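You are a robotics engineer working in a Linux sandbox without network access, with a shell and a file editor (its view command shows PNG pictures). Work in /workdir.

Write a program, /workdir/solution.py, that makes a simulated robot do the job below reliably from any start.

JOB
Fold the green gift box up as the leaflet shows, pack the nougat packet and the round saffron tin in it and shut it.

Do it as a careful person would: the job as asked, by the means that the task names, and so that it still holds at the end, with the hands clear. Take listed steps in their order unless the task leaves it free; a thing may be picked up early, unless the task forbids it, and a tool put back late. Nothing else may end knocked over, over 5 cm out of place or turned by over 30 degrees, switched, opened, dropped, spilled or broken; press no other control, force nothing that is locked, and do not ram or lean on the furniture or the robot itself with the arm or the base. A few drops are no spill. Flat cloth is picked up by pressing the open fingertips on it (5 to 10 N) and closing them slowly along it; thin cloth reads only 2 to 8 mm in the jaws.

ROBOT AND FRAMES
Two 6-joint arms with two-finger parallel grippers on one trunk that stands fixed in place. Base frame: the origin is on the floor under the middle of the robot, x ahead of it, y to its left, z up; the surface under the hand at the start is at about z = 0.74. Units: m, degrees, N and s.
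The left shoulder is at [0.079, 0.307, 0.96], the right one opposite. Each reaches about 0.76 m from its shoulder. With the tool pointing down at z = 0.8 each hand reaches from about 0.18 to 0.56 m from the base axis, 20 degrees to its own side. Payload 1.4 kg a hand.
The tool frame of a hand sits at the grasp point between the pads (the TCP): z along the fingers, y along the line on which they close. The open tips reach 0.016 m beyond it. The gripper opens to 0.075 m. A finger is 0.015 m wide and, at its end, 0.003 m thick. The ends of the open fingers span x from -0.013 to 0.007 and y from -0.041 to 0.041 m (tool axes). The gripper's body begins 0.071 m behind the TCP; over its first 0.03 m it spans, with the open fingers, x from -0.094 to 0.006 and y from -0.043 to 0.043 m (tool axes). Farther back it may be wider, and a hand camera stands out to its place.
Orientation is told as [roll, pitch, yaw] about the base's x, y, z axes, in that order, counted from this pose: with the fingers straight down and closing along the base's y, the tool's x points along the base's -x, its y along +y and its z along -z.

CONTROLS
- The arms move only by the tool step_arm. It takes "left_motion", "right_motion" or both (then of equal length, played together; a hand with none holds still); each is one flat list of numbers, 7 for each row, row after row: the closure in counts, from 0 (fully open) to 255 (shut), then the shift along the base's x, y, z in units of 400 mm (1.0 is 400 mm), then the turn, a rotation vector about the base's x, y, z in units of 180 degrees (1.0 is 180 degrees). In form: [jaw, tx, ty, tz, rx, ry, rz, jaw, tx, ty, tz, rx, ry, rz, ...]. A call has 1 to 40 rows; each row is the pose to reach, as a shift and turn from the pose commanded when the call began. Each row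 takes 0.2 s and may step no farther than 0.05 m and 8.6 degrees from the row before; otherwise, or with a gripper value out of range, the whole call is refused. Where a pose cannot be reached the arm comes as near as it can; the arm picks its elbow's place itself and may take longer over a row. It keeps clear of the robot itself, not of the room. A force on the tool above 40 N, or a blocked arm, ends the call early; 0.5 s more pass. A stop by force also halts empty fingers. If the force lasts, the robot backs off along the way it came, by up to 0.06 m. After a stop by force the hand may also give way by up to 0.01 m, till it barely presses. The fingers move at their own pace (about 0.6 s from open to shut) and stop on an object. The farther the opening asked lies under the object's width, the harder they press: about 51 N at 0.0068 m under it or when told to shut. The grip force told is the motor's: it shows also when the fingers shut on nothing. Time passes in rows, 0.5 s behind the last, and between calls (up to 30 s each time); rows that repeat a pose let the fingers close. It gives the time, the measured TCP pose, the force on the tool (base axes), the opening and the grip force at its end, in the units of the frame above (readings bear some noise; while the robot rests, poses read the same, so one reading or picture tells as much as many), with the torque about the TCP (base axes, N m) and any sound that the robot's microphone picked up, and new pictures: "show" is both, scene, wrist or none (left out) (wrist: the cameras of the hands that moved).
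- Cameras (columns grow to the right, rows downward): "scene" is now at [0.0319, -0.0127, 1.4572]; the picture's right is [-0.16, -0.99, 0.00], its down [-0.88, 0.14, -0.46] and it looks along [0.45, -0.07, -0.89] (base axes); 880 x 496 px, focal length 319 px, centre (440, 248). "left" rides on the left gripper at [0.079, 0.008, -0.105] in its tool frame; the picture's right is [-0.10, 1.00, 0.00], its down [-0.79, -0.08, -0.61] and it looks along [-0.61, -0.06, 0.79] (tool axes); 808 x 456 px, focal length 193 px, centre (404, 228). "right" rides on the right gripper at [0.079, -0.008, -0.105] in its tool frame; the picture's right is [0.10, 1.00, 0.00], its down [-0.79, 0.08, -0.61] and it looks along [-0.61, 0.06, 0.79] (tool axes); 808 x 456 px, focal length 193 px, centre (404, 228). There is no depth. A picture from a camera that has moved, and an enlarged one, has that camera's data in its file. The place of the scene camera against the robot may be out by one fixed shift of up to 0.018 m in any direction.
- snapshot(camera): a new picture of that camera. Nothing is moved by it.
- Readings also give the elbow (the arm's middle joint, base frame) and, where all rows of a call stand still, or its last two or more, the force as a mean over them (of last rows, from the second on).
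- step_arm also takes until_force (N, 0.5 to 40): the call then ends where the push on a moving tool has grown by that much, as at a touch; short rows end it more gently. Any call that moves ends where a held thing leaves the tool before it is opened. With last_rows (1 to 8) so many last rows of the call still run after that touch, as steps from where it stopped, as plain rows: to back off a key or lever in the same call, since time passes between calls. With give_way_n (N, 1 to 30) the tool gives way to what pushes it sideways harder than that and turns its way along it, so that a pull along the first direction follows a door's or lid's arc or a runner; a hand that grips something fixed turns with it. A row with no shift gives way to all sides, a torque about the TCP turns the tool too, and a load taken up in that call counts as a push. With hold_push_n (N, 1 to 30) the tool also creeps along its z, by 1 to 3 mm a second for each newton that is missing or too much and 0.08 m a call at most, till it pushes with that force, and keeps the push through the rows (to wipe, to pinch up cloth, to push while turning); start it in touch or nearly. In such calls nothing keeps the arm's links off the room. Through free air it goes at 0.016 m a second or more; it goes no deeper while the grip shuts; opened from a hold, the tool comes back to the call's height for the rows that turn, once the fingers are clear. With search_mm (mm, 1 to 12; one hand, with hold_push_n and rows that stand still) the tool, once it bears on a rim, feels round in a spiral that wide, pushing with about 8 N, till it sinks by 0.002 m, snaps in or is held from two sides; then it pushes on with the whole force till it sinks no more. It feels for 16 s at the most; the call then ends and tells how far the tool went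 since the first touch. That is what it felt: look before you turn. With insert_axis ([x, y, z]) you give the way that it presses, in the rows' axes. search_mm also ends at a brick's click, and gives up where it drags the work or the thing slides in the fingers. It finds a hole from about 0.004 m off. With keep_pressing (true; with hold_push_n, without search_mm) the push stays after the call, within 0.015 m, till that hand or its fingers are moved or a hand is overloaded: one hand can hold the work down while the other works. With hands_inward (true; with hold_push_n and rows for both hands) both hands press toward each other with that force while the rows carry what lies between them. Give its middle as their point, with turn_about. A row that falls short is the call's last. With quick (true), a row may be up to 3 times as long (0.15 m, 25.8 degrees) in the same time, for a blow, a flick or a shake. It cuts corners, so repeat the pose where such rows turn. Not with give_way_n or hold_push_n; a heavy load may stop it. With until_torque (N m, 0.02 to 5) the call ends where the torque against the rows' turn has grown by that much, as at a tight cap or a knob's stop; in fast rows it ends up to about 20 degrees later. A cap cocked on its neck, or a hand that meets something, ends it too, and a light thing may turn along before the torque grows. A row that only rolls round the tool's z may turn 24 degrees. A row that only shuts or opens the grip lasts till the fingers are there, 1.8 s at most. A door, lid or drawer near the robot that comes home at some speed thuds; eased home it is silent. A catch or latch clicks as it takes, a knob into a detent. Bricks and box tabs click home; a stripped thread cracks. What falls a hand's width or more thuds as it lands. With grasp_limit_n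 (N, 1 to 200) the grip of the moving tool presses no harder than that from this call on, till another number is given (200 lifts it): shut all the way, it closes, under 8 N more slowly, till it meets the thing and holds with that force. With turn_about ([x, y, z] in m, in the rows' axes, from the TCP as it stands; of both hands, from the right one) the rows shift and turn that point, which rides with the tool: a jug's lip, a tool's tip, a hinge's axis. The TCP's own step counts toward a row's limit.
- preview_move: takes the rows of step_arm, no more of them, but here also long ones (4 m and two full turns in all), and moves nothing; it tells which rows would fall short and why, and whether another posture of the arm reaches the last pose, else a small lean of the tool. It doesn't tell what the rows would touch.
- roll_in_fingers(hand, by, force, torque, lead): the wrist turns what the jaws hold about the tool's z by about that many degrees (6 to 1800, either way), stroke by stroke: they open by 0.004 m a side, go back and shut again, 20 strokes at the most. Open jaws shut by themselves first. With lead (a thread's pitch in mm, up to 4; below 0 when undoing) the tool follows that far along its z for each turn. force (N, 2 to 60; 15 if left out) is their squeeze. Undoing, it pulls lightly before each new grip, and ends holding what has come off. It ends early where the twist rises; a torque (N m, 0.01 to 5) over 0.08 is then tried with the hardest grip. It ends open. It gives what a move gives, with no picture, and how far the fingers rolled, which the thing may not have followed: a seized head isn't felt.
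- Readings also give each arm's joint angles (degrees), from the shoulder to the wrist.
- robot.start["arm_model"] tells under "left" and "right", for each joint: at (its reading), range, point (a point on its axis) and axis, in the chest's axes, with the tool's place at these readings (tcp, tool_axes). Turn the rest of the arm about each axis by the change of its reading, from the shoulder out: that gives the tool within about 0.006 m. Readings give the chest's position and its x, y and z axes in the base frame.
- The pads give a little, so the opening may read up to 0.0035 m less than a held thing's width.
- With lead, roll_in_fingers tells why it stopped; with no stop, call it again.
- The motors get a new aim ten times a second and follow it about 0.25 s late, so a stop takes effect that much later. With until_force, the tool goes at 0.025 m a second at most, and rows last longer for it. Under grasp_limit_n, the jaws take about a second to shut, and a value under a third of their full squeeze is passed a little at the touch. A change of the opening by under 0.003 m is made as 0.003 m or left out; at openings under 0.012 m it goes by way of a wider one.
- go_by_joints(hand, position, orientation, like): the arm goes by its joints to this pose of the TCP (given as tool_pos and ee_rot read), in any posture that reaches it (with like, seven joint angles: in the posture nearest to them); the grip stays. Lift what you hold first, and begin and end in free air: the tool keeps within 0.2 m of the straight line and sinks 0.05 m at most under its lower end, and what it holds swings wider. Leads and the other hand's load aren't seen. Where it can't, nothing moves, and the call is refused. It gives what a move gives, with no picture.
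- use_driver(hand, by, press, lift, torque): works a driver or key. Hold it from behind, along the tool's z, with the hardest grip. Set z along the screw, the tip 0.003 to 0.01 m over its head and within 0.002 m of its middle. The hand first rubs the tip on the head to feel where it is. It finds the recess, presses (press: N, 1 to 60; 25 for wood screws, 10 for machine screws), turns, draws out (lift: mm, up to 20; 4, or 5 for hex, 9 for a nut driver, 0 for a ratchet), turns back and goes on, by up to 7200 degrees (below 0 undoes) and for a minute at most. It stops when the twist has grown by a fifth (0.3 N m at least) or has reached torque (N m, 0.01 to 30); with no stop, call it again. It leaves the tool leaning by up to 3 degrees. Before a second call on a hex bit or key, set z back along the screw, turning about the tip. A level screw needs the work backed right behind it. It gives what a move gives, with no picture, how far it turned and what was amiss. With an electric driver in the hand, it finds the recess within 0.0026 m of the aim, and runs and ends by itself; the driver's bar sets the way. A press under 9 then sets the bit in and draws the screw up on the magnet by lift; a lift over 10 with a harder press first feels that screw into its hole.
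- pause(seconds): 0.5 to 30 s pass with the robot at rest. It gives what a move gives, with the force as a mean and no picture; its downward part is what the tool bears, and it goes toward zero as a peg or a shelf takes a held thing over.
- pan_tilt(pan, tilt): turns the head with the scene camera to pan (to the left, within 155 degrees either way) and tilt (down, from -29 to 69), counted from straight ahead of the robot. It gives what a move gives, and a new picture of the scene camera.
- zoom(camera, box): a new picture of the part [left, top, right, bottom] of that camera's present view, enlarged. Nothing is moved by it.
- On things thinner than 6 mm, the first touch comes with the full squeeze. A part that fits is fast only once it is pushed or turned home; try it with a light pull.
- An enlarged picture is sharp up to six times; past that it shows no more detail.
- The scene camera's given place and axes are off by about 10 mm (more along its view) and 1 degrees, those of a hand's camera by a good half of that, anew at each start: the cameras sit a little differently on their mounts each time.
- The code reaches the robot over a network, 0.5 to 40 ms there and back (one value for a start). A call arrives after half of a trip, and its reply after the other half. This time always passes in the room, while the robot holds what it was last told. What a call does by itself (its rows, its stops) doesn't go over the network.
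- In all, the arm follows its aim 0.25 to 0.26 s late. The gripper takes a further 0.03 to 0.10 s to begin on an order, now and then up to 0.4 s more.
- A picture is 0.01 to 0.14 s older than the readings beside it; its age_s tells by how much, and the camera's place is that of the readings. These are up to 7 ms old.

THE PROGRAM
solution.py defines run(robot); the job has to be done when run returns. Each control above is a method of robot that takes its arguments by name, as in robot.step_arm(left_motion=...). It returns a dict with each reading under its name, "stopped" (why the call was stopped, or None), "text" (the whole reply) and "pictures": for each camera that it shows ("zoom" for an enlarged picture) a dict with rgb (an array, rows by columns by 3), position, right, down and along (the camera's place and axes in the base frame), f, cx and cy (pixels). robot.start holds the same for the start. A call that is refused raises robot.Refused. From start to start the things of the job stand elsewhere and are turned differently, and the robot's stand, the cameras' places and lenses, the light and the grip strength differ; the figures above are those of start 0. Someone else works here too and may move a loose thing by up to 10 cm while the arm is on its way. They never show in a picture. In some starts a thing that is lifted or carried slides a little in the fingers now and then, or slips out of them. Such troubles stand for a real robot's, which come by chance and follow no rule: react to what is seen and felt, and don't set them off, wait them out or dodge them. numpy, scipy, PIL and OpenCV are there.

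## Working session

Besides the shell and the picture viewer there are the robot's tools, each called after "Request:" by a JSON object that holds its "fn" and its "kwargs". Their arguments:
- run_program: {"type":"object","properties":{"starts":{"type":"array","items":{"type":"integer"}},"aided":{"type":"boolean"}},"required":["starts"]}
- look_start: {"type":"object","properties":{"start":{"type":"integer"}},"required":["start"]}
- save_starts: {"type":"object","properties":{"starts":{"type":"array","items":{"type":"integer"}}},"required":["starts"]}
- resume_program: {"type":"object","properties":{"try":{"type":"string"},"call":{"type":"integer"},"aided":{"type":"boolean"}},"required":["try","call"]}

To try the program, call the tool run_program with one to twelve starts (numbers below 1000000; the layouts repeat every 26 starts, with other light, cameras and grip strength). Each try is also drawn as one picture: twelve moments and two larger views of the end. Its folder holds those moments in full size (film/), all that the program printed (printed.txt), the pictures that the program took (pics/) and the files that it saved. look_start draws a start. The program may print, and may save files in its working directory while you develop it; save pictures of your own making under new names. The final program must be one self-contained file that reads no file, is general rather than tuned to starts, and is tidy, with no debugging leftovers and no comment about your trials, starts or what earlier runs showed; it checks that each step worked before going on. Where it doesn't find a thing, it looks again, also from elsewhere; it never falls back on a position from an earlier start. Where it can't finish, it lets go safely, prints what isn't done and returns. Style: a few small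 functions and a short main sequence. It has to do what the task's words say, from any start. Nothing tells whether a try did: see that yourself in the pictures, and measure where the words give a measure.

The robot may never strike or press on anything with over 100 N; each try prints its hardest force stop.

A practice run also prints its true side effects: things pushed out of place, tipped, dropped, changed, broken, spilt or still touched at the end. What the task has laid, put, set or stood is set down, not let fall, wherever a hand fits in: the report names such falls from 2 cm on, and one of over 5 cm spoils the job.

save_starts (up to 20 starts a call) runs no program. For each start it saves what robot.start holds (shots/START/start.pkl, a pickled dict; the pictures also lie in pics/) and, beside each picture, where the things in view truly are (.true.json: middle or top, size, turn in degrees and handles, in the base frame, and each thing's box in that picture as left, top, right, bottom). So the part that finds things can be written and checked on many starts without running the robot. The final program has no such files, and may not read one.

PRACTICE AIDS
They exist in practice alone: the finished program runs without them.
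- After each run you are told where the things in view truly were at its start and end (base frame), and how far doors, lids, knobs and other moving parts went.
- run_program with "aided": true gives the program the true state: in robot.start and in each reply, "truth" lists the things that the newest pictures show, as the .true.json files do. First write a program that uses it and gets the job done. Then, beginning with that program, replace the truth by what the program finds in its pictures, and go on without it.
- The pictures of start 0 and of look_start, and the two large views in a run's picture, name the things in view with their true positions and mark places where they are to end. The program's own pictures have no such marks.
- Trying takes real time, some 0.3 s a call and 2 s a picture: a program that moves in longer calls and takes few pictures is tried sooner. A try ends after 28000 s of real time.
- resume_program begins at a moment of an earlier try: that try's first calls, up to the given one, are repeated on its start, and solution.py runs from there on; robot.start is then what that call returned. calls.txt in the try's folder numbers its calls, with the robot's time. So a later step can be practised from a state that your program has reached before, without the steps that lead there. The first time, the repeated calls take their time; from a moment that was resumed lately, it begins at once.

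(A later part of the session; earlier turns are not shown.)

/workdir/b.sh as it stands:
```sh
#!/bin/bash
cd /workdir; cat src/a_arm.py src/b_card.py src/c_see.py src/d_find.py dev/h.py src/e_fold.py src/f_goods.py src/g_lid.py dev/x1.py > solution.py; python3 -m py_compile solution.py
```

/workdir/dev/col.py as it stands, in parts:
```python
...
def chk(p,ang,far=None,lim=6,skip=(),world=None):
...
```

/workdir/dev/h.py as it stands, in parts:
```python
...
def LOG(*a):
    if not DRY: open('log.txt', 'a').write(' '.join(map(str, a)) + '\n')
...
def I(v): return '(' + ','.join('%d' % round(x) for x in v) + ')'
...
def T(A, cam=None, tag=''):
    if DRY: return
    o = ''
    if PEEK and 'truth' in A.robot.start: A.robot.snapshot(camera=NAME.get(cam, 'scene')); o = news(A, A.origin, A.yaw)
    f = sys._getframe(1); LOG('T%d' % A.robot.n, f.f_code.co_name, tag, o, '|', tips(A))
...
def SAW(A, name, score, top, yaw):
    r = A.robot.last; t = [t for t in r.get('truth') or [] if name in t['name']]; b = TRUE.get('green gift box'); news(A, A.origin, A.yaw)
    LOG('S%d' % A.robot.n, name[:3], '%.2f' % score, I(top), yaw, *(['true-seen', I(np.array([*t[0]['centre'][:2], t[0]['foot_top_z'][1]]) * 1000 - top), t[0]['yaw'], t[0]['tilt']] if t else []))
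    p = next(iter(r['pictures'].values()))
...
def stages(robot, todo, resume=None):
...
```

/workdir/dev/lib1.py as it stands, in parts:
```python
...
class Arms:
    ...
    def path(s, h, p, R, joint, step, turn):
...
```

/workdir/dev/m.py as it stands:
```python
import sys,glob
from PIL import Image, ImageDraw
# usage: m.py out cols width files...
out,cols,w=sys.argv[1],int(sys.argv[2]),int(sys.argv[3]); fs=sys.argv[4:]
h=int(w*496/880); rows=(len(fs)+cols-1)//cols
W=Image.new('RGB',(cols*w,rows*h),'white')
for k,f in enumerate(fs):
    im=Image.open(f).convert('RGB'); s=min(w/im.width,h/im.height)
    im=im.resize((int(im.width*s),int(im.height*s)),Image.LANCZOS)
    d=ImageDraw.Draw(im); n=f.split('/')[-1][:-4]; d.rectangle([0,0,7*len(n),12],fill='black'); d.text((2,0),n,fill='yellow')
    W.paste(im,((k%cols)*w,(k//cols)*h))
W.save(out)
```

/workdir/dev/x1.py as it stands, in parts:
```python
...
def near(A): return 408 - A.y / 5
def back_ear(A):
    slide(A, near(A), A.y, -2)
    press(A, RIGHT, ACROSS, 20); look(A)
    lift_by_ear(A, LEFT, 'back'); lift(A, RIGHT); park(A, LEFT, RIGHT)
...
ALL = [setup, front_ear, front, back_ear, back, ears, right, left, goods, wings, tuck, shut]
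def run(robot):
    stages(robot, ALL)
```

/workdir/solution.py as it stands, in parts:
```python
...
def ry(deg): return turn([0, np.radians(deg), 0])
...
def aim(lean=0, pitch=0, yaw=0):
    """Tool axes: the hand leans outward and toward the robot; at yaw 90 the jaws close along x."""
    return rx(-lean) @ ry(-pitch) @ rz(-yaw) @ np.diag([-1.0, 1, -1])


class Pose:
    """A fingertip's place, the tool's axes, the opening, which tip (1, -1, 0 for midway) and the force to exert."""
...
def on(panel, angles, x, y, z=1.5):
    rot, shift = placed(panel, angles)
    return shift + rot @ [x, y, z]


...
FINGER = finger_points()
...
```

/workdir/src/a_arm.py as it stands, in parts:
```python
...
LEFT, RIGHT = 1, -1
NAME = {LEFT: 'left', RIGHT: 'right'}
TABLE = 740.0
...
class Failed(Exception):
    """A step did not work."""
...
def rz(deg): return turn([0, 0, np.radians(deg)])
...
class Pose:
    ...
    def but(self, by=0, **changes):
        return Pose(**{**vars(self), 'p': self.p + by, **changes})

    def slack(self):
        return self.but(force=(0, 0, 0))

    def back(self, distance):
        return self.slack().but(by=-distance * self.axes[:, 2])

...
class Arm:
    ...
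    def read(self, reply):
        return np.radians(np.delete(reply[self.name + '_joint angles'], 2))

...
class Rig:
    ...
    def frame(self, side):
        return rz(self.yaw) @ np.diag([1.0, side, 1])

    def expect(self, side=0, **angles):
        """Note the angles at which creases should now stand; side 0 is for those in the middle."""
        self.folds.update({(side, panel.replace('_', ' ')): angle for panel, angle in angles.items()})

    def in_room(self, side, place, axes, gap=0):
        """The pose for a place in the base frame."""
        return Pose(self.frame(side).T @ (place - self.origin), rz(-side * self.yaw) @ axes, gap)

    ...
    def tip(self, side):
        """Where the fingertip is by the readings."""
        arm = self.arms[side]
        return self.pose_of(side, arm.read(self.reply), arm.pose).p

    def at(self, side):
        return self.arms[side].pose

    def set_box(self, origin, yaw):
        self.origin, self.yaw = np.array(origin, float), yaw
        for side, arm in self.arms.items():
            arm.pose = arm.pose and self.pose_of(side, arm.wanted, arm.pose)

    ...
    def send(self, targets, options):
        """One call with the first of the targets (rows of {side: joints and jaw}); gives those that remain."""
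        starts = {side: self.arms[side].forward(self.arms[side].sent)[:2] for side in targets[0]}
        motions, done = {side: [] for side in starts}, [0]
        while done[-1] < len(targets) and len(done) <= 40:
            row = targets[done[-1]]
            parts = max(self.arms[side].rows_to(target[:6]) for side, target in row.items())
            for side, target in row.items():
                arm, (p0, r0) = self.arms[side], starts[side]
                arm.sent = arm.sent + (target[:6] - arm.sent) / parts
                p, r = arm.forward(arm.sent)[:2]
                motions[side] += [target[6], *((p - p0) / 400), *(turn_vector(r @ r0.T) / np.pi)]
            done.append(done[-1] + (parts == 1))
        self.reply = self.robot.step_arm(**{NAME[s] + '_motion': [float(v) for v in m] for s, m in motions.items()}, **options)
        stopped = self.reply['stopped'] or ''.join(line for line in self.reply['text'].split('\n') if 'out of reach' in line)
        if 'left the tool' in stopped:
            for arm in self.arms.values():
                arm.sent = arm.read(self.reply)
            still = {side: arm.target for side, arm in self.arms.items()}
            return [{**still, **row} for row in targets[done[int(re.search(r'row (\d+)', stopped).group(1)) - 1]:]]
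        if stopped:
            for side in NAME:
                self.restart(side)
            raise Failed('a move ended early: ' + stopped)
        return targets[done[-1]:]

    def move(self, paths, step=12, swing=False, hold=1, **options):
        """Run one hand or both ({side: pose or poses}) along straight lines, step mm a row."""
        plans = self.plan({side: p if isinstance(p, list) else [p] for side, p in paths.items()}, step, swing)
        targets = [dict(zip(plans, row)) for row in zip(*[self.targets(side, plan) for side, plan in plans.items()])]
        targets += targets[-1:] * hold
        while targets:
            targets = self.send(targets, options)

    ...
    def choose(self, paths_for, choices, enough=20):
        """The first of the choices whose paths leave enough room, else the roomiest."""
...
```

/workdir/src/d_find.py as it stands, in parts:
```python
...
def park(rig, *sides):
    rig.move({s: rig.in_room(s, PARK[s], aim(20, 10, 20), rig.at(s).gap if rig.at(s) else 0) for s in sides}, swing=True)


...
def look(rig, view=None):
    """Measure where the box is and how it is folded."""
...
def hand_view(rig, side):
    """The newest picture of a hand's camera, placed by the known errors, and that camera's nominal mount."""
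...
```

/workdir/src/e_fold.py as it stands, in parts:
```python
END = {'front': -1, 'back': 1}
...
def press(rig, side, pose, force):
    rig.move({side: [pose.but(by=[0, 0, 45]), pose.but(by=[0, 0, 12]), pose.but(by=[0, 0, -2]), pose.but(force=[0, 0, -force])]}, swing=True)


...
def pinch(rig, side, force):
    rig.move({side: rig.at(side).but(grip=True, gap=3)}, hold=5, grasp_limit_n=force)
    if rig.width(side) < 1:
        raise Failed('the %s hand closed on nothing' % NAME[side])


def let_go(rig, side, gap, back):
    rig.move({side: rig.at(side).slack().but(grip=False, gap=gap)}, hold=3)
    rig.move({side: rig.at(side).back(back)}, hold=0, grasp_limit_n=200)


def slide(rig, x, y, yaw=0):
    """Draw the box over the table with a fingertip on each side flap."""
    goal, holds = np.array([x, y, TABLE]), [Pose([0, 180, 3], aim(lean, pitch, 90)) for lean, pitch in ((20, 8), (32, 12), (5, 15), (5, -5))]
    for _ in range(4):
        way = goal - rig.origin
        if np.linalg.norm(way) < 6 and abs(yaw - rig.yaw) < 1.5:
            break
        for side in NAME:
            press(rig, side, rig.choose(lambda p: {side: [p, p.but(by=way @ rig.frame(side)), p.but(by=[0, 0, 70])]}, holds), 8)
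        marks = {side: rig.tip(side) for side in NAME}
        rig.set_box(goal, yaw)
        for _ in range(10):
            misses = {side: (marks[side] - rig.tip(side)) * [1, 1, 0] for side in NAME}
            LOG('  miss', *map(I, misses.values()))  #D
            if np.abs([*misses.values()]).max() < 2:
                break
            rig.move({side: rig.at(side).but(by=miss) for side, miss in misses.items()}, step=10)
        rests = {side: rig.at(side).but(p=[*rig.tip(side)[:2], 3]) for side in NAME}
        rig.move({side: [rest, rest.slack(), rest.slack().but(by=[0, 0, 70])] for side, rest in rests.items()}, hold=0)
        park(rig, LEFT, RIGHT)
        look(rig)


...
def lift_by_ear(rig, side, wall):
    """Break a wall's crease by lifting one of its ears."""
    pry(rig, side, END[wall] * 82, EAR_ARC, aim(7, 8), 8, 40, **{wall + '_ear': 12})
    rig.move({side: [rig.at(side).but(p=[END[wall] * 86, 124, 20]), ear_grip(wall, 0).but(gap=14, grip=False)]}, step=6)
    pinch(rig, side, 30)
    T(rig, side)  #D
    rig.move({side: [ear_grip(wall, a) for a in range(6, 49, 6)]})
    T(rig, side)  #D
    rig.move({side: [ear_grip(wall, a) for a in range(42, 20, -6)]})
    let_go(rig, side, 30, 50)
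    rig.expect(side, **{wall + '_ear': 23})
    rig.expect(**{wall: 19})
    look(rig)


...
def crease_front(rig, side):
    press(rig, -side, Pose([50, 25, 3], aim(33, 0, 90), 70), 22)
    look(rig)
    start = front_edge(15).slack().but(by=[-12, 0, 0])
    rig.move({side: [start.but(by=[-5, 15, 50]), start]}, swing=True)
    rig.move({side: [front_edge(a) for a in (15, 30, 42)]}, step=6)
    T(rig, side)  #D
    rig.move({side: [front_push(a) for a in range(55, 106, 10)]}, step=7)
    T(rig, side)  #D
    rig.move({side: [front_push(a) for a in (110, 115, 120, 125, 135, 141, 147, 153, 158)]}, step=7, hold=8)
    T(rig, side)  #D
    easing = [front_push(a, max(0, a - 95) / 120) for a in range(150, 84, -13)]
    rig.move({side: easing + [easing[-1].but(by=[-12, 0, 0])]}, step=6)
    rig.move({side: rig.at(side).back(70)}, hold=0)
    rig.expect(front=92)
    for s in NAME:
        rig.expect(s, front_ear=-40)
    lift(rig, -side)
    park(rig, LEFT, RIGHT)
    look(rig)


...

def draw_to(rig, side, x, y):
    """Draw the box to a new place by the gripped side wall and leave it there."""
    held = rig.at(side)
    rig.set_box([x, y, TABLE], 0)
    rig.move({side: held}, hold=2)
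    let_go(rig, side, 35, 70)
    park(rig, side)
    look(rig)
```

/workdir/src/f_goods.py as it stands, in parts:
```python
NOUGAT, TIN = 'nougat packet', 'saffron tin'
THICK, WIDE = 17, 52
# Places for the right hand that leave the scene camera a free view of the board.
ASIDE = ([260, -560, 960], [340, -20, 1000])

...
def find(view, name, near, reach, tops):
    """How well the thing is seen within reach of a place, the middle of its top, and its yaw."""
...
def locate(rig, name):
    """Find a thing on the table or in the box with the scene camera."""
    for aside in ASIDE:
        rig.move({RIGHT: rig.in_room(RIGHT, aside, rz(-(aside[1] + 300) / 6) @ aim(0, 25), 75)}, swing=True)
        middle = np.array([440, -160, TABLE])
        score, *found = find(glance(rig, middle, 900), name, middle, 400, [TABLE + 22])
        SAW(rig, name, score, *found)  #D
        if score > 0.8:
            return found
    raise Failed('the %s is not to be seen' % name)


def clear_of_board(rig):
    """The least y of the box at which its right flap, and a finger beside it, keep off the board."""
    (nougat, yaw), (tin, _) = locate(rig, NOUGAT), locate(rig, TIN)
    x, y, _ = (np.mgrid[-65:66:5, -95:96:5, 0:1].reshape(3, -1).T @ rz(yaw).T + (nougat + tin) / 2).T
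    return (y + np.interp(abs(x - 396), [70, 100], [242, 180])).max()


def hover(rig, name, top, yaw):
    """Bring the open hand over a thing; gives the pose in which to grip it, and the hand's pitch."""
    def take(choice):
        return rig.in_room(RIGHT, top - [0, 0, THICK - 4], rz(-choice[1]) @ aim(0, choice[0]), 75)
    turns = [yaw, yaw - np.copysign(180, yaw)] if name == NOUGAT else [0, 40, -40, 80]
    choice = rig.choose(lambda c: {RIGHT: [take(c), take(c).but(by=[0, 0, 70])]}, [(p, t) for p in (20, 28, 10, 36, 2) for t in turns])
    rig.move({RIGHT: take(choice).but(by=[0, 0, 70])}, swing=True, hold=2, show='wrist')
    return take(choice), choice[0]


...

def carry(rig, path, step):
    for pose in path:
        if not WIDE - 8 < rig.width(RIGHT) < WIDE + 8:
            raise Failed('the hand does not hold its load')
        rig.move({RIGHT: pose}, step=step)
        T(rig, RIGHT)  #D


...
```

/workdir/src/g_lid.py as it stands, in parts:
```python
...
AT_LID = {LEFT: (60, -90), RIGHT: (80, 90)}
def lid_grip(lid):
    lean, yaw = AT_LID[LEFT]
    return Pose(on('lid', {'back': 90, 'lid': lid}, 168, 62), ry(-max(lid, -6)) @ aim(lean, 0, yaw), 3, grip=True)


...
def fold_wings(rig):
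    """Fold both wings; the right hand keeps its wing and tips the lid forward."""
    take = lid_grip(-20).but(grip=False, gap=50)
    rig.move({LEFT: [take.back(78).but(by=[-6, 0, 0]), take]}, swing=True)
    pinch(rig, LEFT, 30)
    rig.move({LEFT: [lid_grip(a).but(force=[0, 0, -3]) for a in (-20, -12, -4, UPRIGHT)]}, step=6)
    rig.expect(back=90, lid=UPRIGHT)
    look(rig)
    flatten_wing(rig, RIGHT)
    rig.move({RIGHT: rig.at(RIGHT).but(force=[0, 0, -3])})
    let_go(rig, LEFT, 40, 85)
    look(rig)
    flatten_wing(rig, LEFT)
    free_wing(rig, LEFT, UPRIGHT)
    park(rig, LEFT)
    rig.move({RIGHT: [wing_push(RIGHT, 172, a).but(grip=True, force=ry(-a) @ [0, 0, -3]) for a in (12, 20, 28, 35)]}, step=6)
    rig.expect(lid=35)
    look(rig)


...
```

```bash
cd /workdir && echo ==4; sed -n '/== ears/,$p' runs/112_start4/log.txt | cut -c1-170; echo ==23;  sed -n '/== back_ear/,$p' runs/112_start23/log.txt | cut -c1-250
```

```text
==4
== ears 244 1017s
T248 square  BW=92 Rbe=90 box(4,-9,0)-2 | l(-6,2,1) w52 r(0,1,0) w3
T255 square  BW=86 FW=92 Rbe=81 Rfe=89 box(1,-9,0)-0 | l(-10,1,1) w52 r(-4,0,3) w5
L260 right n258 moved(-3,-1)2 FW=87 Rfe=81 box(4,-9,0)-2 | l(-11,2,1) w52
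T264 pry up Riw=4 Row=4 Rtp=4 box(4,-9,0)-2 | l(-11,2,1) w52 r(-3,-3,-3) w70
T266 pry top Riw=16 Row=-0 Rtp=46 box(4,-9,0)-2 | l(-10,2,1) w52 r(-2,-6,-1) w70
L268 pry n260 moved(0,0)0 Riw=2 Rtp=18 box(4,-9,0)-2 | l(-10,2,1) w52 r(-5,0,-2) w0
T272 roll_side  Rbe=90 Rfe=90 Row=90 box(4,-9,0)-2 | l(-10,2,1) w52 r(-2,-1,-1) w0
T275 roll_side  FW=84 Riw=14 Rtp=56 box(4,-9,0)-2 | l(-10,2,1) w52 r(-1,-8,6) w72
T277 roll_side  Riw=29 Rtp=88 box(4,-9,0)-2 | l(-10,2,1) w52 r(0,-5,0) w48
T279 roll_side  Riw=69 box(4,-9,0)-2 | l(-10,2,1) w52 r(1,-2,2) w23
  !280 ['stopped in row 9 (right hand): the held thing left the tool; the commanded pose is now the measured one']
T283 roll_side  Riw=102 Rtp=79 box(5,-10,0)-1 | l(-11,2,1) w52 r(3,3,3) w10
  !287 ['heard: click, click']
L293 draw_to n270 moved(-1,-5)2 box(2,-8,0)-1 | r(-2,4,-1) w35
== right 293 1235s
L295 left n210 moved(0,0)-0 FW=88 box(2,-8,0)-1 | r(-7,7,2) w48
T299 pry up Liw=4 Low=3 Ltp=4 box(2,-8,0)-1 | l(-2,-1,-3) w70 r(-7,7,2) w48
T301 pry top Liw=18 Low=-0 Ltp=39 box(2,-8,0)-1 | l(-2,0,-4) w70 r(-7,7,2) w48
L303 pry n209 moved(0,0)-0 Liw=4 Ltp=15 box(2,-7,0)-1 | l(-3,2,-2) w0 r(-7,7,2) w48
T307 roll_side  Lbe=90 Lfe=90 Low=90 box(2,-7,0)-1 | l(-3,1,-4) w0 r(-7,7,2) w48
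T310 roll_side  Liw=16 Ltp=63 box(2,-7,0)-1 | l(-8,-3,-2) w72 r(-7,7,2) w48
T312 roll_side  Liw=20 Ltp=99 box(2,-7,0)-1 | l(-6,-5,-2) w48 r(-7,7,2) w48
T314 roll_side  Liw=59 box(2,-7,0)-1 | l(-4,-2,1) w23 r(-7,7,2) w48
T317 roll_side  Liw=72 Ltp=90 box(2,-7,0)-1 | l(-4,-5,10) w22 r(-7,7,2) w48
  !321 ['heard: click, click']
L327 draw_to n257 moved(-4,2)-1 Liw=99 Ltp=80 box(3,-8,0)-1 | 
== left 327 1388s
S329 nou 1.33 (401,-326,762) 46 true-seen (-11,-2,3) -135.0 0
S330 nou 1.07 (392,-317,765) 46 true-seen (-2,-11,0) -135.0 0
S331 nou 1.14 (392,-318,765) 46 true-seen (-2,-10,0) -135.0 0
T334 pick  box(3,-8,0)-1 | 
T336 carry  box(3,-8,0)-1 | 
T338 carry  box(3,-8,0)-1 | r(-3,7,-4) w51
T340 carry  box(3,-8,0)-1 | r(-1,5,-5) w51
T342 carry  box(3,-8,0)-1 | r(-2,6,-7) w51
T344 carry  box(3,-8,0)-1 | r(-1,6,1) w51
S348 nou 1.31 (391,112,762) 2 true-seen (4,-8,-2) -179.0 0
S350 saf 1.23 (332,-261,762) 0 true-seen (-7,-1,3) -135.0 0
S351 saf 0.85 (323,-255,765) 0 true-seen (2,-7,0) -135.0 0
S352 saf 0.79 (327,-252,757) 0 true-seen (-2,-10,8) -135.0 0
S356 saf 1.24 (332,-261,762) 0 true-seen (-7,-1,3) -135.0 0
S357 saf 0.80 (323,-255,765) 0 true-seen (2,-7,0) -135.0 0
S358 saf 0.82 (323,-255,765) 0 true-seen (2,-7,0) -135.0 0
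T361 pick  box(8,-11,0)2 | 
T363 carry  box(8,-11,0)2 | 
T365 carry  box(8,-11,0)2 | r(-2,6,-4) w51
T367 carry  box(8,-11,0)2 | r(-2,6,-4) w51
T369 carry  box(9,-11,1)2 | r(-3,6,-3) w51
T371 carry  box(9,-10,0)2 | r(-3,7,0) w51
S375 saf 1.08 (388,55,762) 0 true-seen (2,-8,-2) -176.0 0
L377 goods n247 moved(6,-1)3 box(3,-8,0)-1 | 
== goods 377 1527s
L381 fold_wings n236 moved(-20,5)-5 LID=-12 Lwg=-8 box(2,-9,1)-2 | l(-4,1,-8) w33
T384 flatten_wing  box(7,-2,1)-3 | l(4,4,-9) w33 r(-28,-1,-7) w13
T386 flatten_wing  box(4,-4,1)-5 | l(3,0,-9) w33 r(-18,-3,-1) w26
T388 flatten_wing  Rwg=-7 box(3,-9,1)-2 | l(-5,-2,-9) w33 r(-6,-3,3) w32
T390 flatten_wing  Lwg=-13 box(6,-17,1)4 | l(-11,-3,-9) w33 r(12,1,7) w27
T393 flatten_wing  box(3,-14,1)2 | l(-7,1,-9) w33 r(3,6,-3) w0
FAILED wings: the right wing slipped from the finger ['wings:1193', 'fold_wings:1106']
==23
== back_ear 136 509s
L138 back n296 moved(0,0)-0 FW=86 Lbe=23[17] box(0,-8,0)-2 | l(-9,1,-3) w0
T142 crease_back  BW=89 LID=8 Rwg=-3 box(0,-9,0)-2 | l(-9,0,-3) w0 r(-2,-1,-5) w2
L145 crease_back n228 moved(-14,0)2 LID=12 Lbe=6[-2] Low=-4 Rwg=-19 box(1,-8,2)-1 tilt 1 | l(-2,2,-1) w0 r(-7,2,-4) w2
T147 crease_back  BW=135 Lbe=-0 Low=-0 box(1,-9,1)-1 | l(-1,0,1) w0 r(-8,2,-6) w2
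T149 crease_back  BW=150 LID=-23 Lbe=-31 Rbe=-30 Rwg=-15 box(-5,-12,0)-1 | l(-2,0,1) w0 r(-2,1,1) w2
T154 crease_back  BW=162 Lbe=-78 Rbe=-78 Rwg=-4 box(-5,-12,0)-1 | l(-7,1,-6) w0 r(0,0,-2) w60
L158 crease_back n304 moved(-10,-1)2 BW=96 LID=-19 Lbe=-44 box(1,-7,0)-1 | l(0,-1,-2) w0
== back 158 658s
  miss (23,2,0) (17,-2,0)
  miss (21,2,0) (16,-2,0)
  miss (21,2,0) (15,-2,0)
  miss (20,2,0) (14,-2,0)
  miss (19,2,0) (13,-2,0)
  miss (8,2,0) (0,-1,0)
  miss (8,2,0) (0,-1,0)
  miss (1,1,0) (-2,0,0)
L170 slide n311 moved(-5,-1)0 BW=90 Lfe=-40[-34] box(1,-8,1)-1 | l(-3,-4,-4) w0
L172 ears n259 moved(1,1)-0 Lfe=-40[-33] Rbe=-44 box(1,-8,0)-2 | l(-2,-3,-1) w0 r(-9,3,1) w52
T176 fold_ear  BW=82 Lbe=157 box(1,-8,0)-2 | l(4,-2,2) w0 r(-9,2,1) w52
L179 fold_ear n261 moved(0,0)0 Lbe=82 Lfe=-40[-33] Rfe=-40[-33] box(1,-8,0)-2 | l(0,-2,0) w0 r(-10,2,1) w52
T183 fold_ear  FW=81 Lfe=156 box(1,-8,0)-2 | l(-9,-2,0) w0 r(-10,2,1) w52
L186 fold_ear n256 moved(0,0)-0 Lfe=82 box(2,-8,0)-2 | l(2,1,0) w0 r(-10,2,1) w52
L190 ears n280 moved(0,0)-0 box(2,-8,0)-2 | l(-5,3,2) w52
T194 fold_ear  BW=75 Rbe=156 box(2,-8,0)-2 | l(-5,3,1) w52 r(6,-2,5) w0
L197 fold_ear n245 moved(0,0)-0 Rbe=81 box(1,-8,0)-2 | l(-5,3,1) w52 r(-1,-2,-1) w0
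T201 fold_ear  Rfe=158 box(1,-8,0)-2 | l(-5,3,2) w52 r(-10,-6,1) w0
L204 fold_ear n221 moved(0,0)0 Rfe=83 box(1,-8,0)-2 | l(-5,3,2) w52 r(0,-3,1) w0
== ears 204 882s
T208 square  BW=92 Rbe=90 box(1,-8,0)-2 | l(-5,2,2) w52 r(0,-1,1) w3
T215 square  BW=86 FW=92 Rbe=81 Rfe=90 box(1,-9,0)-1 | l(-6,2,1) w52 r(-7,0,2) w5
  !217 ["right hand out of reach, approached as far as the arm can: row 1 (row 1: the arm can't take that pose from this posture; short by 0.0 m and 3.0 degrees)"]
FAILED right: a move ended early: right hand out of reach, approached as far as the arm can: row 1 (row 1: the arm can't tak ['right:1181', 'square:892', 'let_go:695', 'move:251']
```

```bash
cd /workdir && grep "^y \|^S" runs/112_start23/log.txt; ls runs/112_start4/pics | grep png | tail -12 | tr '\n' ' '; P=runs/112_start4/pics; python3 dev/m.py /tmp/b.png 3 560 $(ls $P/*.png | tail -7 | head -3) $(ls runs/112_start4/pics/*right.png | tail -14 | head -9 | sed -n '2p;3p;8p')
```

```text
S14 nou 1.29 (435,-106,762) -76 true-seen (-12,-8,3) -77.0 0
S16 saf 1.29 (344,-130,762) 0 true-seen (-12,-4,3) -77.0 0
y 210.0518022899082
417_right.png 419_right.png 421_right.png 423_right.png 428_zoom.png 430_zoom.png 434_zoom.png 437_right.png 439_right.png 441_right.png 443_right.png 446_right.png 
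```

View /tmp/b.png

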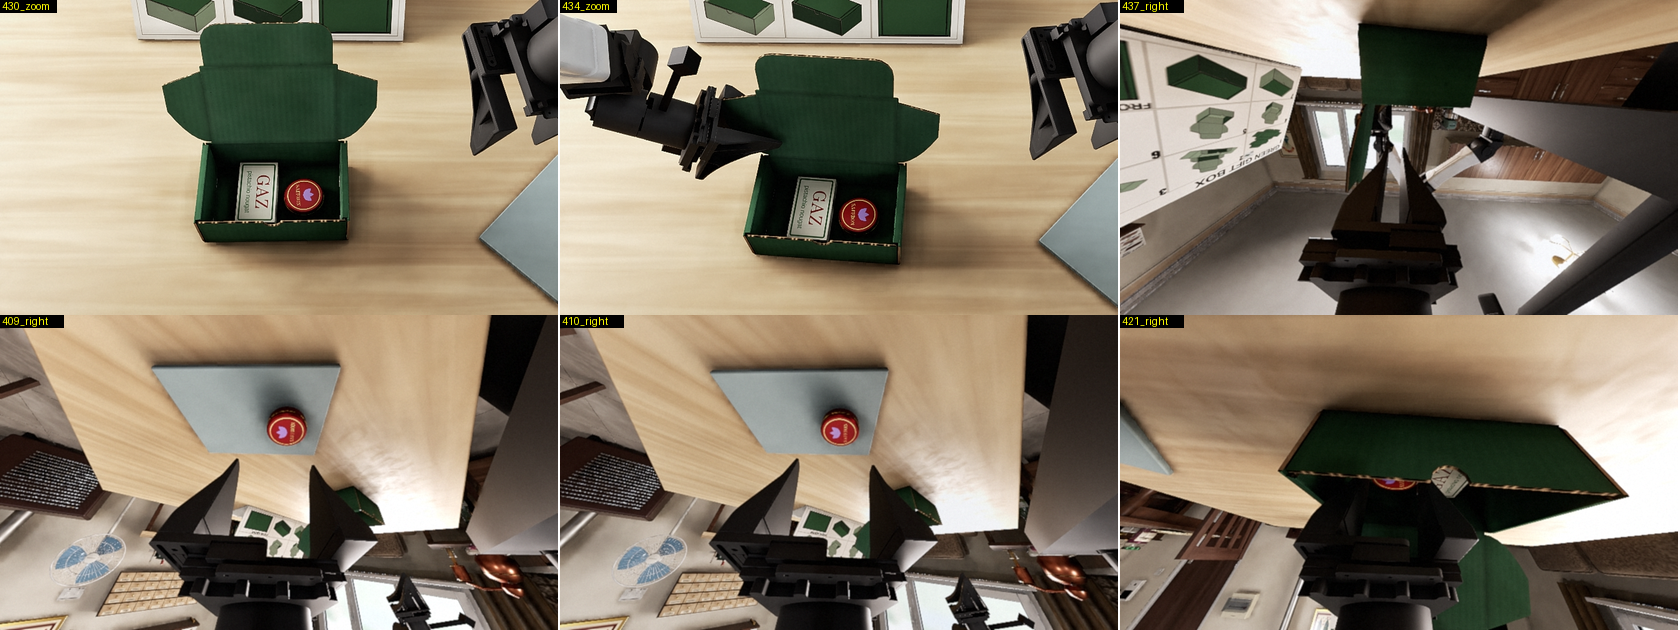

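```bash
cd /workdir && cat dev/col.py | head -60; cat > /tmp/t.py <<'E'
import sys; sys.path.insert(0,'/workdir'); sys.path.insert(0,'/workdir/dev')
from solution import *; import col
F={'front':90,'back':90,'lid':-20,'outer':90,'top':80,'inner':100,'front ear':90,'back ear':90,'wing':-4}
for x,y,lean in ((168,62,60),(180,62,60),(180,62,50),(180,68,55),(186,68,60)):
  for lid in (-20,2):
    p=Pose(on('lid',{'back':90,'lid':lid},x,y),ry(-max(lid,-6))@aim(lean,0,-90),30)
    print(x,y,lean,lid,(p.p+FINGER@p.axes.T)[:,2].min().round(), col.chk(p,{**F,'lid':lid},{**F,'lid':lid},lim=14))
E
python3 /tmp/t.py
```

```text
"""offline clearance of a hand (left-hand notation) to the card"""
import sys; sys.path.insert(0,'/workdir')
import numpy as np, cv2, pickle
import solution as S
from solution import *
def box(x,y,z,d=7):
    g=np.stack(np.meshgrid(*[np.linspace(a,b,int((b-a)/d)+2) for a,b in (x,y,z)]),-1).reshape(-1,3)
    return g[(np.isin(g[:,0],x))|np.isin(g[:,1],y)|np.isin(g[:,2],z)]
th=np.radians(np.arange(0,360,15))
BODY=np.vstack([box((-94,6),(-47,47),(-101,-71)), np.vstack([np.c_[-44+33*np.cos(th),33*np.sin(th),np.full(len(th),z)] for z in range(-190,-100,8)])])
c=box((-22,22),(-22,22),(-22,5)); CAM=np.vstack([c@ry(-37.6).T+[79,0,-105], box((0,70),(-12,12),(-140,-125))])
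def parts(p):
    tcp=p.p-p.axes@p.offset(); F=FINGER[::1]
    out={}
    for n,s in (('f+',1),('f-',-1)):
        f=F[F[:,1]*s>0]; fi=f.copy(); fi[:,1]=s*np.interp(-f[:,2],[0,25,68],[0,0,4])
        out[n]=np.vstack([f,fi])+[1.5,s*p.gap/2,16]
    out['body']=BODY; out['cam']=CAM
    return {k:tcp+v@p.axes.T for k,v in out.items()}
def poly_d(pts,poly):
    a=np.array(poly,float); b=np.roll(a,-1,0); d=b-a; L=(d*d).sum(1)+1e-9
    t=np.clip(((pts[:,None]-a)*d).sum(2)/L,0,1); dist=np.linalg.norm(pts[:,None]-a-t[...,None]*d,axis=2).min(1)
    y=pts[:,1,None]; cross=((a[:,1]>y)!=(b[:,1]>y))&(pts[:,0,None]<a[:,0]+(y-a[:,1])*d[:,0]/np.where(d[:,1]==0,1,d[:,1]))
    return np.where(cross.sum(1)%2,0,dist)
def chk(p,ang,far=None,lim=6,skip=(),world=None):
    P=parts(p); res={}
    for k,v in P.items():
        z=(v if world is None else v@world[0].T+world[1])[:,2].min()
        if z<lim: res['table/'+k]=z
        for sgn,an in ((1,ang),(-1,far or ang)):
            for n in PANELS:
                if n in skip and k[0]=='f': continue
                r,s=placed(n,an); q=(v*[1,sgn,1]-s)@r; q=q[np.abs(q[:,2]-1.5)<lim+2]
                if len(q):
                    d=np.hypot(poly_d(q[:,:2],PANELS[n][3]),q[:,2]-1.5).min()-1.5
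                    key=('~' if sgn<0 and n not in('floor','front','back','lid','tuck') else '')+n+'/'+k
                    if d<lim: res[key]=min(d,res.get(key,99))
    return ' '.join('%s:%.0f'%kv for kv in res.items())
class F_: start=pickle.load(open('/workdir/shots/0/start.pkl','rb'))
RIG=Rig(F_)
def room(side,poses,x=400,ys=(50,150,250),other=None):
    o=[]
    for y in ys:
        RIG.origin=np.array([x,y,740.])
        RIG.arms[-side].wanted=np.radians([-60,0,100,70,90,0]) if other is None else RIG.solve(-side,other,EASY_POSTURE)
        o.append(int(RIG.room({side:poses})))
    return o
def clear(p,ang,far=None,skip=(),cap=25,near=16):
    """least clearance of the hand, leaving out skipped panels for the fingers and the table near the tips"""
    P=parts(p); best=cap
    for k,v in P.items():
        if k[0]=='f': v=v[::3]
        w=v[np.linalg.norm(v-p.p,axis=1)>near] if k[0]=='f' else v
        best=min(best,w[:,2].min())
        for sgn,an in ((1,ang),(-1,far or ang)):
            for n in PANELS:
                if n in skip and k[0]=='f' and sgn>0: continue
                r,s=placed(n,an); q=(w*[1,sgn,1]-s)@r; q=q[np.abs(q[:,2]-1.5)<best+1.5]
                if len(q): best=min(best,np.hypot(poly_d(q[:,:2],PANELS[n][3]),q[:,2]-1.5).min()-1.5)
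    return best
168 62 60 -20 62.0 lid/f+:11 wing/f+:11 lid/f-:9 wing/f-:5 wing/body:8
168 62 60 2 65.0 lid/f+:13 wing/f+:14 lid/f-:13 wing/f-:12 wing/body:7
180 62 60 -20 74.0 lid/f+:11 wing/f+:11 lid/f-:9 wing/f-:7 wing/body:13
180 62 60 2 77.0 lid/f+:14 wing/f+:14 lid/f-:13 wing/f-:12 wing/body:13
180 62 50 -20 93.0 lid/f+:12 wing/f+:12 lid/f-:8 wing/f-:6
180 62 50 2 96.0 lid/f+:13 wing/f+:14 lid/f-:13 wing/f-:12
180 68 55 -20 83.0 lid/f+:12 wing/f+:12 lid/f-:9 wing/f-:6
180 68 55 2 87.0 lid/f+:13 wing/f+:14 lid/f-:13 wing/f-:12
186 68 60 -20 79.0 lid/f+:11 wing/f+:11 lid/f-:9 wing/f-:7
186 68 60 2 83.0 lid/f+:14 wing/f+:14 lid/f-:13 wing/f-:12
```

```bash
cd /workdir && python3 - <<'E'
p='src/e_fold.py'; s=open(p).read()
a=s.index('def slide'); b=s.index('def pry')
s=s[:a]+'''def stands_at(rig, x, y, yaw, within):
    return np.linalg.norm(rig.origin[:2] - [x, y]) < within and abs(rig.yaw - yaw) < within / 3.5


def slide(rig, x, y, yaw):
    """Draw the flat blank over the table with the fingertips on its side flaps."""
    goal, holds = np.array([x, y, TABLE]), [Pose([0, 180, 3], aim(lean, 1, 90), 40) for lean in (20, 32, 8)]
    for _ in range(5):
        if stands_at(rig, x, y, yaw, 8):
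            break
        for side in NAME:
            way = (goal - rig.origin) @ rig.frame(side)
            press(rig, side, rig.choose(lambda p: {side: [p, p.but(by=way), p.but(by=[0, 0, 70])]}, holds), 10)
        marks = {side: rig.tip(side) for side in NAME}
        rig.set_box(goal, yaw)
        ways = {side: (marks[side] - rig.tip(side)) * [1, 1, 0] for side in NAME}
        along = {side: way / np.linalg.norm(way) for side, way in ways.items()}
        for _ in range(8):
            rig.move({s: rig.at(s).but(by=ways[s], force=4 * along[s] + [0, 0, -10]) for s in NAME}, step=10)
            ways = {s: along[s] * max(0, (marks[s] - rig.tip(s)) @ along[s] + 4) for s in NAME}
            LOG('  miss', *[I(marks[s] - rig.tip(s)) for s in NAME])  #D
            if np.abs([*ways.values()]).max() < 2:
                break
        rests = {side: rig.at(side).but(p=[*rig.tip(side)[:2], 3], force=[0, 0, -8]) for side in NAME}
        rig.move({side: [rest, rest.slack(), rest.slack().but(by=[0, 0, 70])] for side, rest in rests.items()}, hold=0)
        park(rig, LEFT, RIGHT)
        look(rig)


def draw_to(rig, side, x, y, yaw=0):
    """Draw the box to a new place by the wall in the hand and leave it there."""
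    held = rig.at(side)
    rig.set_box([x, y, TABLE], yaw)
    rig.move({side: held}, hold=2)
    let_go(rig, side, 35, 70)
    park(rig, side)
    look(rig)


def shift(rig, x, y, yaw):
    """Bring the box to a place by its front wall."""
    for _ in range(3):
        if stands_at(rig, x, y, yaw, 7):
            break
        take = Pose([-56.5, 35, 42], aim(8, 0, 90), 45)
        rig.move({LEFT: [take.back(55), take]}, swing=True)
        pinch(rig, LEFT, 25)
        draw_to(rig, LEFT, x, y, yaw)


'''+s[b:]
a=s.index('\n\ndef draw_to(rig, side, x, y):'); s=s[:a]
s=s.replace('''    let_go(rig, side, 30, 50)
    rig.expect(side, **{wall + '_ear': 23})
''','''    let_go(rig, side, 30, 50)
    flat = Pose([END[wall] * 68, 133, 3], aim(25, 10))
    rig.move({side: [flat.but(by=[0, 0, 45]), flat.but(force=[0, 0, -2]), flat.but(by=[0, 10, 60])]}, step=8)
    rig.expect(side, **{wall + '_ear': 10})
''')
s=s.replace("aim(33, 0, 90), 70), 22)","aim(33, 0, 90), 70), 20)")
open(p,'w').write(s)

p='src/f_goods.py'; s=open(p).read()
a=s.index('def hover'); b=s.index('def carry')
s=s[:a]+'''def grip_for(rig, name, top, yaw):
    """The pose in which to grip a thing, and the hand's pitch in it."""
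    def take(pitch, turned):
        return rig.in_room(RIGHT, top - [0, 0, THICK - 4], rz(-turned) @ aim(0, pitch), 75)
    turns = [yaw, yaw - np.copysign(180, yaw)] if name == NOUGAT else [0, 40, -40, 80]
    choice = rig.choose(lambda c: {RIGHT: [take(*c), take(*c).but(by=[0, 0, 80])]}, [(p, t) for p in (20, 28, 10, 36, 2) for t in turns])
    return take(*choice), choice[0]


def pick(rig, name, top, yaw, squeeze):
    """Grip a thing where the hand's camera has last seen it; gives the hand's pitch."""
    for _ in range(4):
        above = grip_for(rig, name, top, yaw)[0].but(by=[0, 0, 45])
        rig.move({RIGHT: [above.but(by=[0, 0, 35]), above]}, swing=True, hold=2, show='wrist')
        aimed, (score, top, yaw) = top, find(hand_view(rig, RIGHT)[0], name, top, 170, [TABLE + THICK, TABLE + THICK + 8])
        SAW(rig, name, score, top, yaw)  #D
        if score < SURE[name]:
            break
        take, pitch = grip_for(rig, name, top, yaw)
        if np.linalg.norm(top - aimed) < 14 and np.trace(take.axes.T @ above.axes) > 2.97:
            rig.move({RIGHT: [take.but(by=[0, 0, 25]), take]})
            rig.move({RIGHT: take.but(gap=WIDE - 4, grip=True)}, hold=8, grasp_limit_n=squeeze)
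            T(rig, RIGHT)  #D
            return pitch
    raise Failed('the hand has lost sight of the %s' % name)


'''+s[b:]
s=s.replace("score > 0.8:","score > SURE[name]:").replace("THICK, WIDE = 17, 52\n","THICK, WIDE = 17, 52\nSURE = {NOUGAT: 0.82, TIN: 0.68}\n")
s=s.replace("np.interp(abs(x - 396), [70, 100], [242, 180])","np.interp(abs(x - 385), [30, 50, 85, 110], [241, 228, 228, 180])")
open(p,'w').write(s)

p='src/g_lid.py'; s=open(p).read()
s=s.replace("""    lean, yaw = AT_LID[LEFT]
    return Pose(on('lid', {'back': 90, 'lid': lid}, 168, 62), ry(-max(lid, -6)) @ aim(lean, 0, yaw), 3, grip=True)""","""    return Pose(on('lid', {'back': 90, 'lid': lid}, 180, 64), ry(-max(lid, -6)) @ aim(58, 0, -90), 3, grip=True)""")
s=s.replace("    pinch(rig, LEFT, 30)\n","    pinch(rig, LEFT, 200)\n    T(rig, LEFT)  #D\n")
open(p,'w').write(s)

p='src/a_arm.py'; s=open(p).read()
s=s.replace("""        stopped = self.reply['stopped'] or ''.join(line for line in self.reply['text'].split('\\n') if 'out of reach' in line)
""","""        stopped = self.reply['stopped'] or ''.join(re.findall(r'out of reach[^(]*\\b%d\\b' % (len(done) - 1), self.reply['text']))
""")
open(p,'w').write(s)
p='dev/x1.py'; s=open(p).read()
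s=s.replace("slide(A, near(A)","shift(A, near(A)").replace("stages(robot, ALL)","stages(robot, ALL[9:], ('112_start4', 'goods'))")
s=s.replace("def run(robot):\n","def run(robot):\n    if DRY: return stages(robot, ALL)\n")
open(p,'w').write(s)
E
./b.sh; python3 dev/dry.py 295,130 445,192 2>&1 | grep -v "lid/body\|crease_back"
```

```text
[295.0, 130.0, 740.0]
   lift_by_ear:785<front_ear:1183 rtrunk=3@5/6
   pinch:689<lift_by_ear:786 rtrunk=3@0/1
   press:681<ears:1197 l*wing/f+=4@10/24
   flatten_wing:1104<fold_wings:1126 r wing/body=2@0/1
   flatten_wing:1104<fold_wings:1130 l wing/body=0@0/1
ok
[445.0, 192.0, 740.0]
   cal:39<setup:1210 lJ4=4@17/18
   press:681<ears:1197 r*wing/f+=6@10/24
   press:681<ears:1197 l*wing/f+=7@10/23
   flatten_wing:1104<fold_wings:1126 r wing/body=2@0/1
   flatten_wing:1104<fold_wings:1130 l wing/body=0@0/1
ok
```

Request:
{"fn": "resume_program", "kwargs": {"try": "112_start4", "call": 377, "aided": true}}

```text
start 4: the program ran to its end; ended at 907 s after 17 calls; force stops 0; side effects: gift box lid is still touched; gift box right dust is still touched; gift box left dust is still touched; picture: runs/113_start4/film.png
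truly, at the start (base frame, m): green gift box middle [0.295, 0.1, 0.741], turned -90.0 degrees; nougat packet middle [0.39, -0.328, 0.756], turned -135.0 degrees; green gift box inside top [0.299, 0.1, 0.743], turned -90.0 degrees; round saffron tin middle [0.325, -0.262, 0.756], turned -135.0 degrees; green gift box front wall middle [0.209, 0.1, 0.741], turned to 0.0 degrees (shut 90.0, open 0.0); green gift box right outer wall middle [0.295, -0.023, 0.741], turned to -0.0 degrees (shut 90.0, open 0.0); green gift box right front ear middle [0.21, -0.015, 0.741], turned to -0.0 degrees (shut 90.0, open 0.0); green gift box back wall middle [0.381, 0.1, 0.741], turned to -0.0 degrees (shut 90.0, open 0.0); green gift box right wall top middle [0.295, -0.056, 0.741], turned to 0.0 degrees (shut 90.0, open 0.0); green gift box left front ear middle [0.21, 0.215, 0.741], turned to -0.0 degrees (shut 90.0, open 0.0); green gift box left outer wall middle [0.295, 0.223, 0.741], turned to -0.0 degrees (shut 90.0, open 0.0); green gift box right back ear middle [0.38, -0.015, 0.741], turned to 0.0 degrees (shut 90.0, open 0.0); green gift box right inner wall middle [0.295, -0.088, 0.741], turned to 0.0 degrees (shut 90.0, open 0.0); green gift box left back ear middle [0.38, 0.215, 0.741], turned to 0.0 degrees (shut 90.0, open 0.0); green gift box left wall top middle [0.295, 0.256, 0.741], turned to 0.0 degrees (shut 90.0, open 0.0); green gift box lid middle [0.466, 0.1, 0.741], turned to -0.0 degrees (shut 90.0, open 0.0)
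truly, at the end (base frame, m): green gift box middle [0.396, 0.093, 0.742], turned -87.0 degrees; nougat packet middle [0.4, 0.118, 0.752], turned -178.0 degrees; green gift box inside top [0.399, 0.093, 0.743], turned -87.0 degrees; round saffron tin middle [0.391, 0.056, 0.752], turned -174.0 degrees; green gift box right lid wing middle [0.432, 0.014, 0.856], turned to 93.7 degrees (shut 90.0, open 0.0); green gift box left lid wing middle [0.444, 0.199, 0.856], turned to -1.1 degrees (shut 90.0, open 0.0); green gift box right wall top middle [0.4, 0.003, 0.801], turned to 79.2 degrees (shut 90.0, open 0.0); green gift box lid middle [0.449, 0.095, 0.855], turned to 0.4 degrees (shut 90.0, open 0.0); green gift box left wall top middle [0.391, 0.183, 0.801], turned to 80.1 degrees (shut 90.0, open 0.0); green gift box right inner wall middle [0.4, 0.006, 0.773], turned to 100.0 degrees (shut 90.0, open 0.0); green gift box right outer wall middle [0.4, -0.001, 0.771], turned to 89.6 degrees (shut 90.0, open 0.0); green gift box tuck flap middle [0.447, 0.095, 0.936], turned to -0.4 degrees (shut 90.0, open 0.0); green gift box left inner wall middle [0.391, 0.179, 0.773], turned to 99.1 degrees (shut 90.0, open 0.0); green gift box left outer wall middle [0.391, 0.186, 0.771], turned to 89.6 degrees (shut 90.0, open 0.0); green gift box back wall middle [0.451, 0.096, 0.771], turned to 91.2 degrees (shut 90.0, open 0.0); green gift box front wall middle [0.339, 0.09, 0.771], turned to 89.4 degrees (shut 90.0, open 0.0)
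truly, parts that move: green gift box front wall turns from 90 (shut) to 0 (open) degrees: 0 at the start, 0 to 160.4 on the way, 89.4 at the end; green gift box right outer wall turns from 90 (shut) to 0 (open) degrees: -0 at the start, -1.1 to 90.5 on the way, 89.6 at the end; green gift box right front ear turns from 90 (shut) to 0 (open) degrees: -0 at the start, -76 to 155.7 on the way, 89.5 at the end; green gift box back wall turns from 90 (shut) to 0 (open) degrees: -0 at the start, -0 to 162 on the way, 91.2 at the end; green gift box right wall top turns from 90 (shut) to 0 (open) degrees: 0 at the start, -0.1 to 89.8 on the way, 79.2 at the end; green gift box left front ear turns from 90 (shut) to 0 (open) degrees: -0 at the start, -76 to 155.9 on the way, 89.5 at the end; green gift box left outer wall turns from 90 (shut) to 0 (open) degrees: -0 at the start, -3.1 to 90.4 on the way, 89.6 at the end; green gift box right back ear turns from 90 (shut) to 0 (open) degrees: 0 at the start, -76.7 to 156 on the way, 89.5 at the end
FAILED wings: the right wing slipped from the finger ['wings:1213', 'fold_wings:1126']
```

```bash
cd /workdir && cat runs/113_start4/log.txt && ls runs/113_start4 runs/113_start4/pics | head -80
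```

```text
T380 fold_wings  BW=90 FW=89 LID=-7 Lbe=90 Lfe=90 Liw=99 Low=90 Ltp=80 Rtp=79 Rwg=-4 box(16,-9,0)-1 | l(-2,0,-2) w2
L382 fold_wings n231 moved(-5,-2)0 LID=-1 box(2,-8,0)-1 | l(-4,1,-5) w2
T385 flatten_wing  Rbe=90 Riw=100 Row=90 Rwg=35 box(3,-7,1)-3 | l(-3,1,-5) w2 r(-13,0,-6) w14
T387 flatten_wing  Rwg=61 box(3,-7,1)-3 | l(-4,-1,-5) w2 r(-13,0,-5) w26
T389 flatten_wing  Rfe=90 Rwg=88 box(4,-7,1)-2 | l(-5,-2,-5) w2 r(-10,-1,-5) w32
T391 flatten_wing  Rwg=94 box(11,-1,1)-0 | l(-2,6,-5) w2 r(2,10,-4) w27
T394 flatten_wing  box(14,4,1)1 | l(1,12,-5) w2 r(3,16,-4) w0
FAILED wings: the right wing slipped from the finger ['wings:1213', 'fold_wings:1126']
runs/113_start4:
calls.txt
film
film.png
log.txt
look382.pkl
pics
printed.txt
solution.py

runs/113_start4/pics:
431_zoom.json
431_zoom.png
434_left.json
434_left.png
436_zoom.json
436_zoom.png
439_right.json
439_right.png
441_right.json
441_right.png
443_right.json
443_right.png
445_right.json
445_right.png
448_right.json
448_right.png
```

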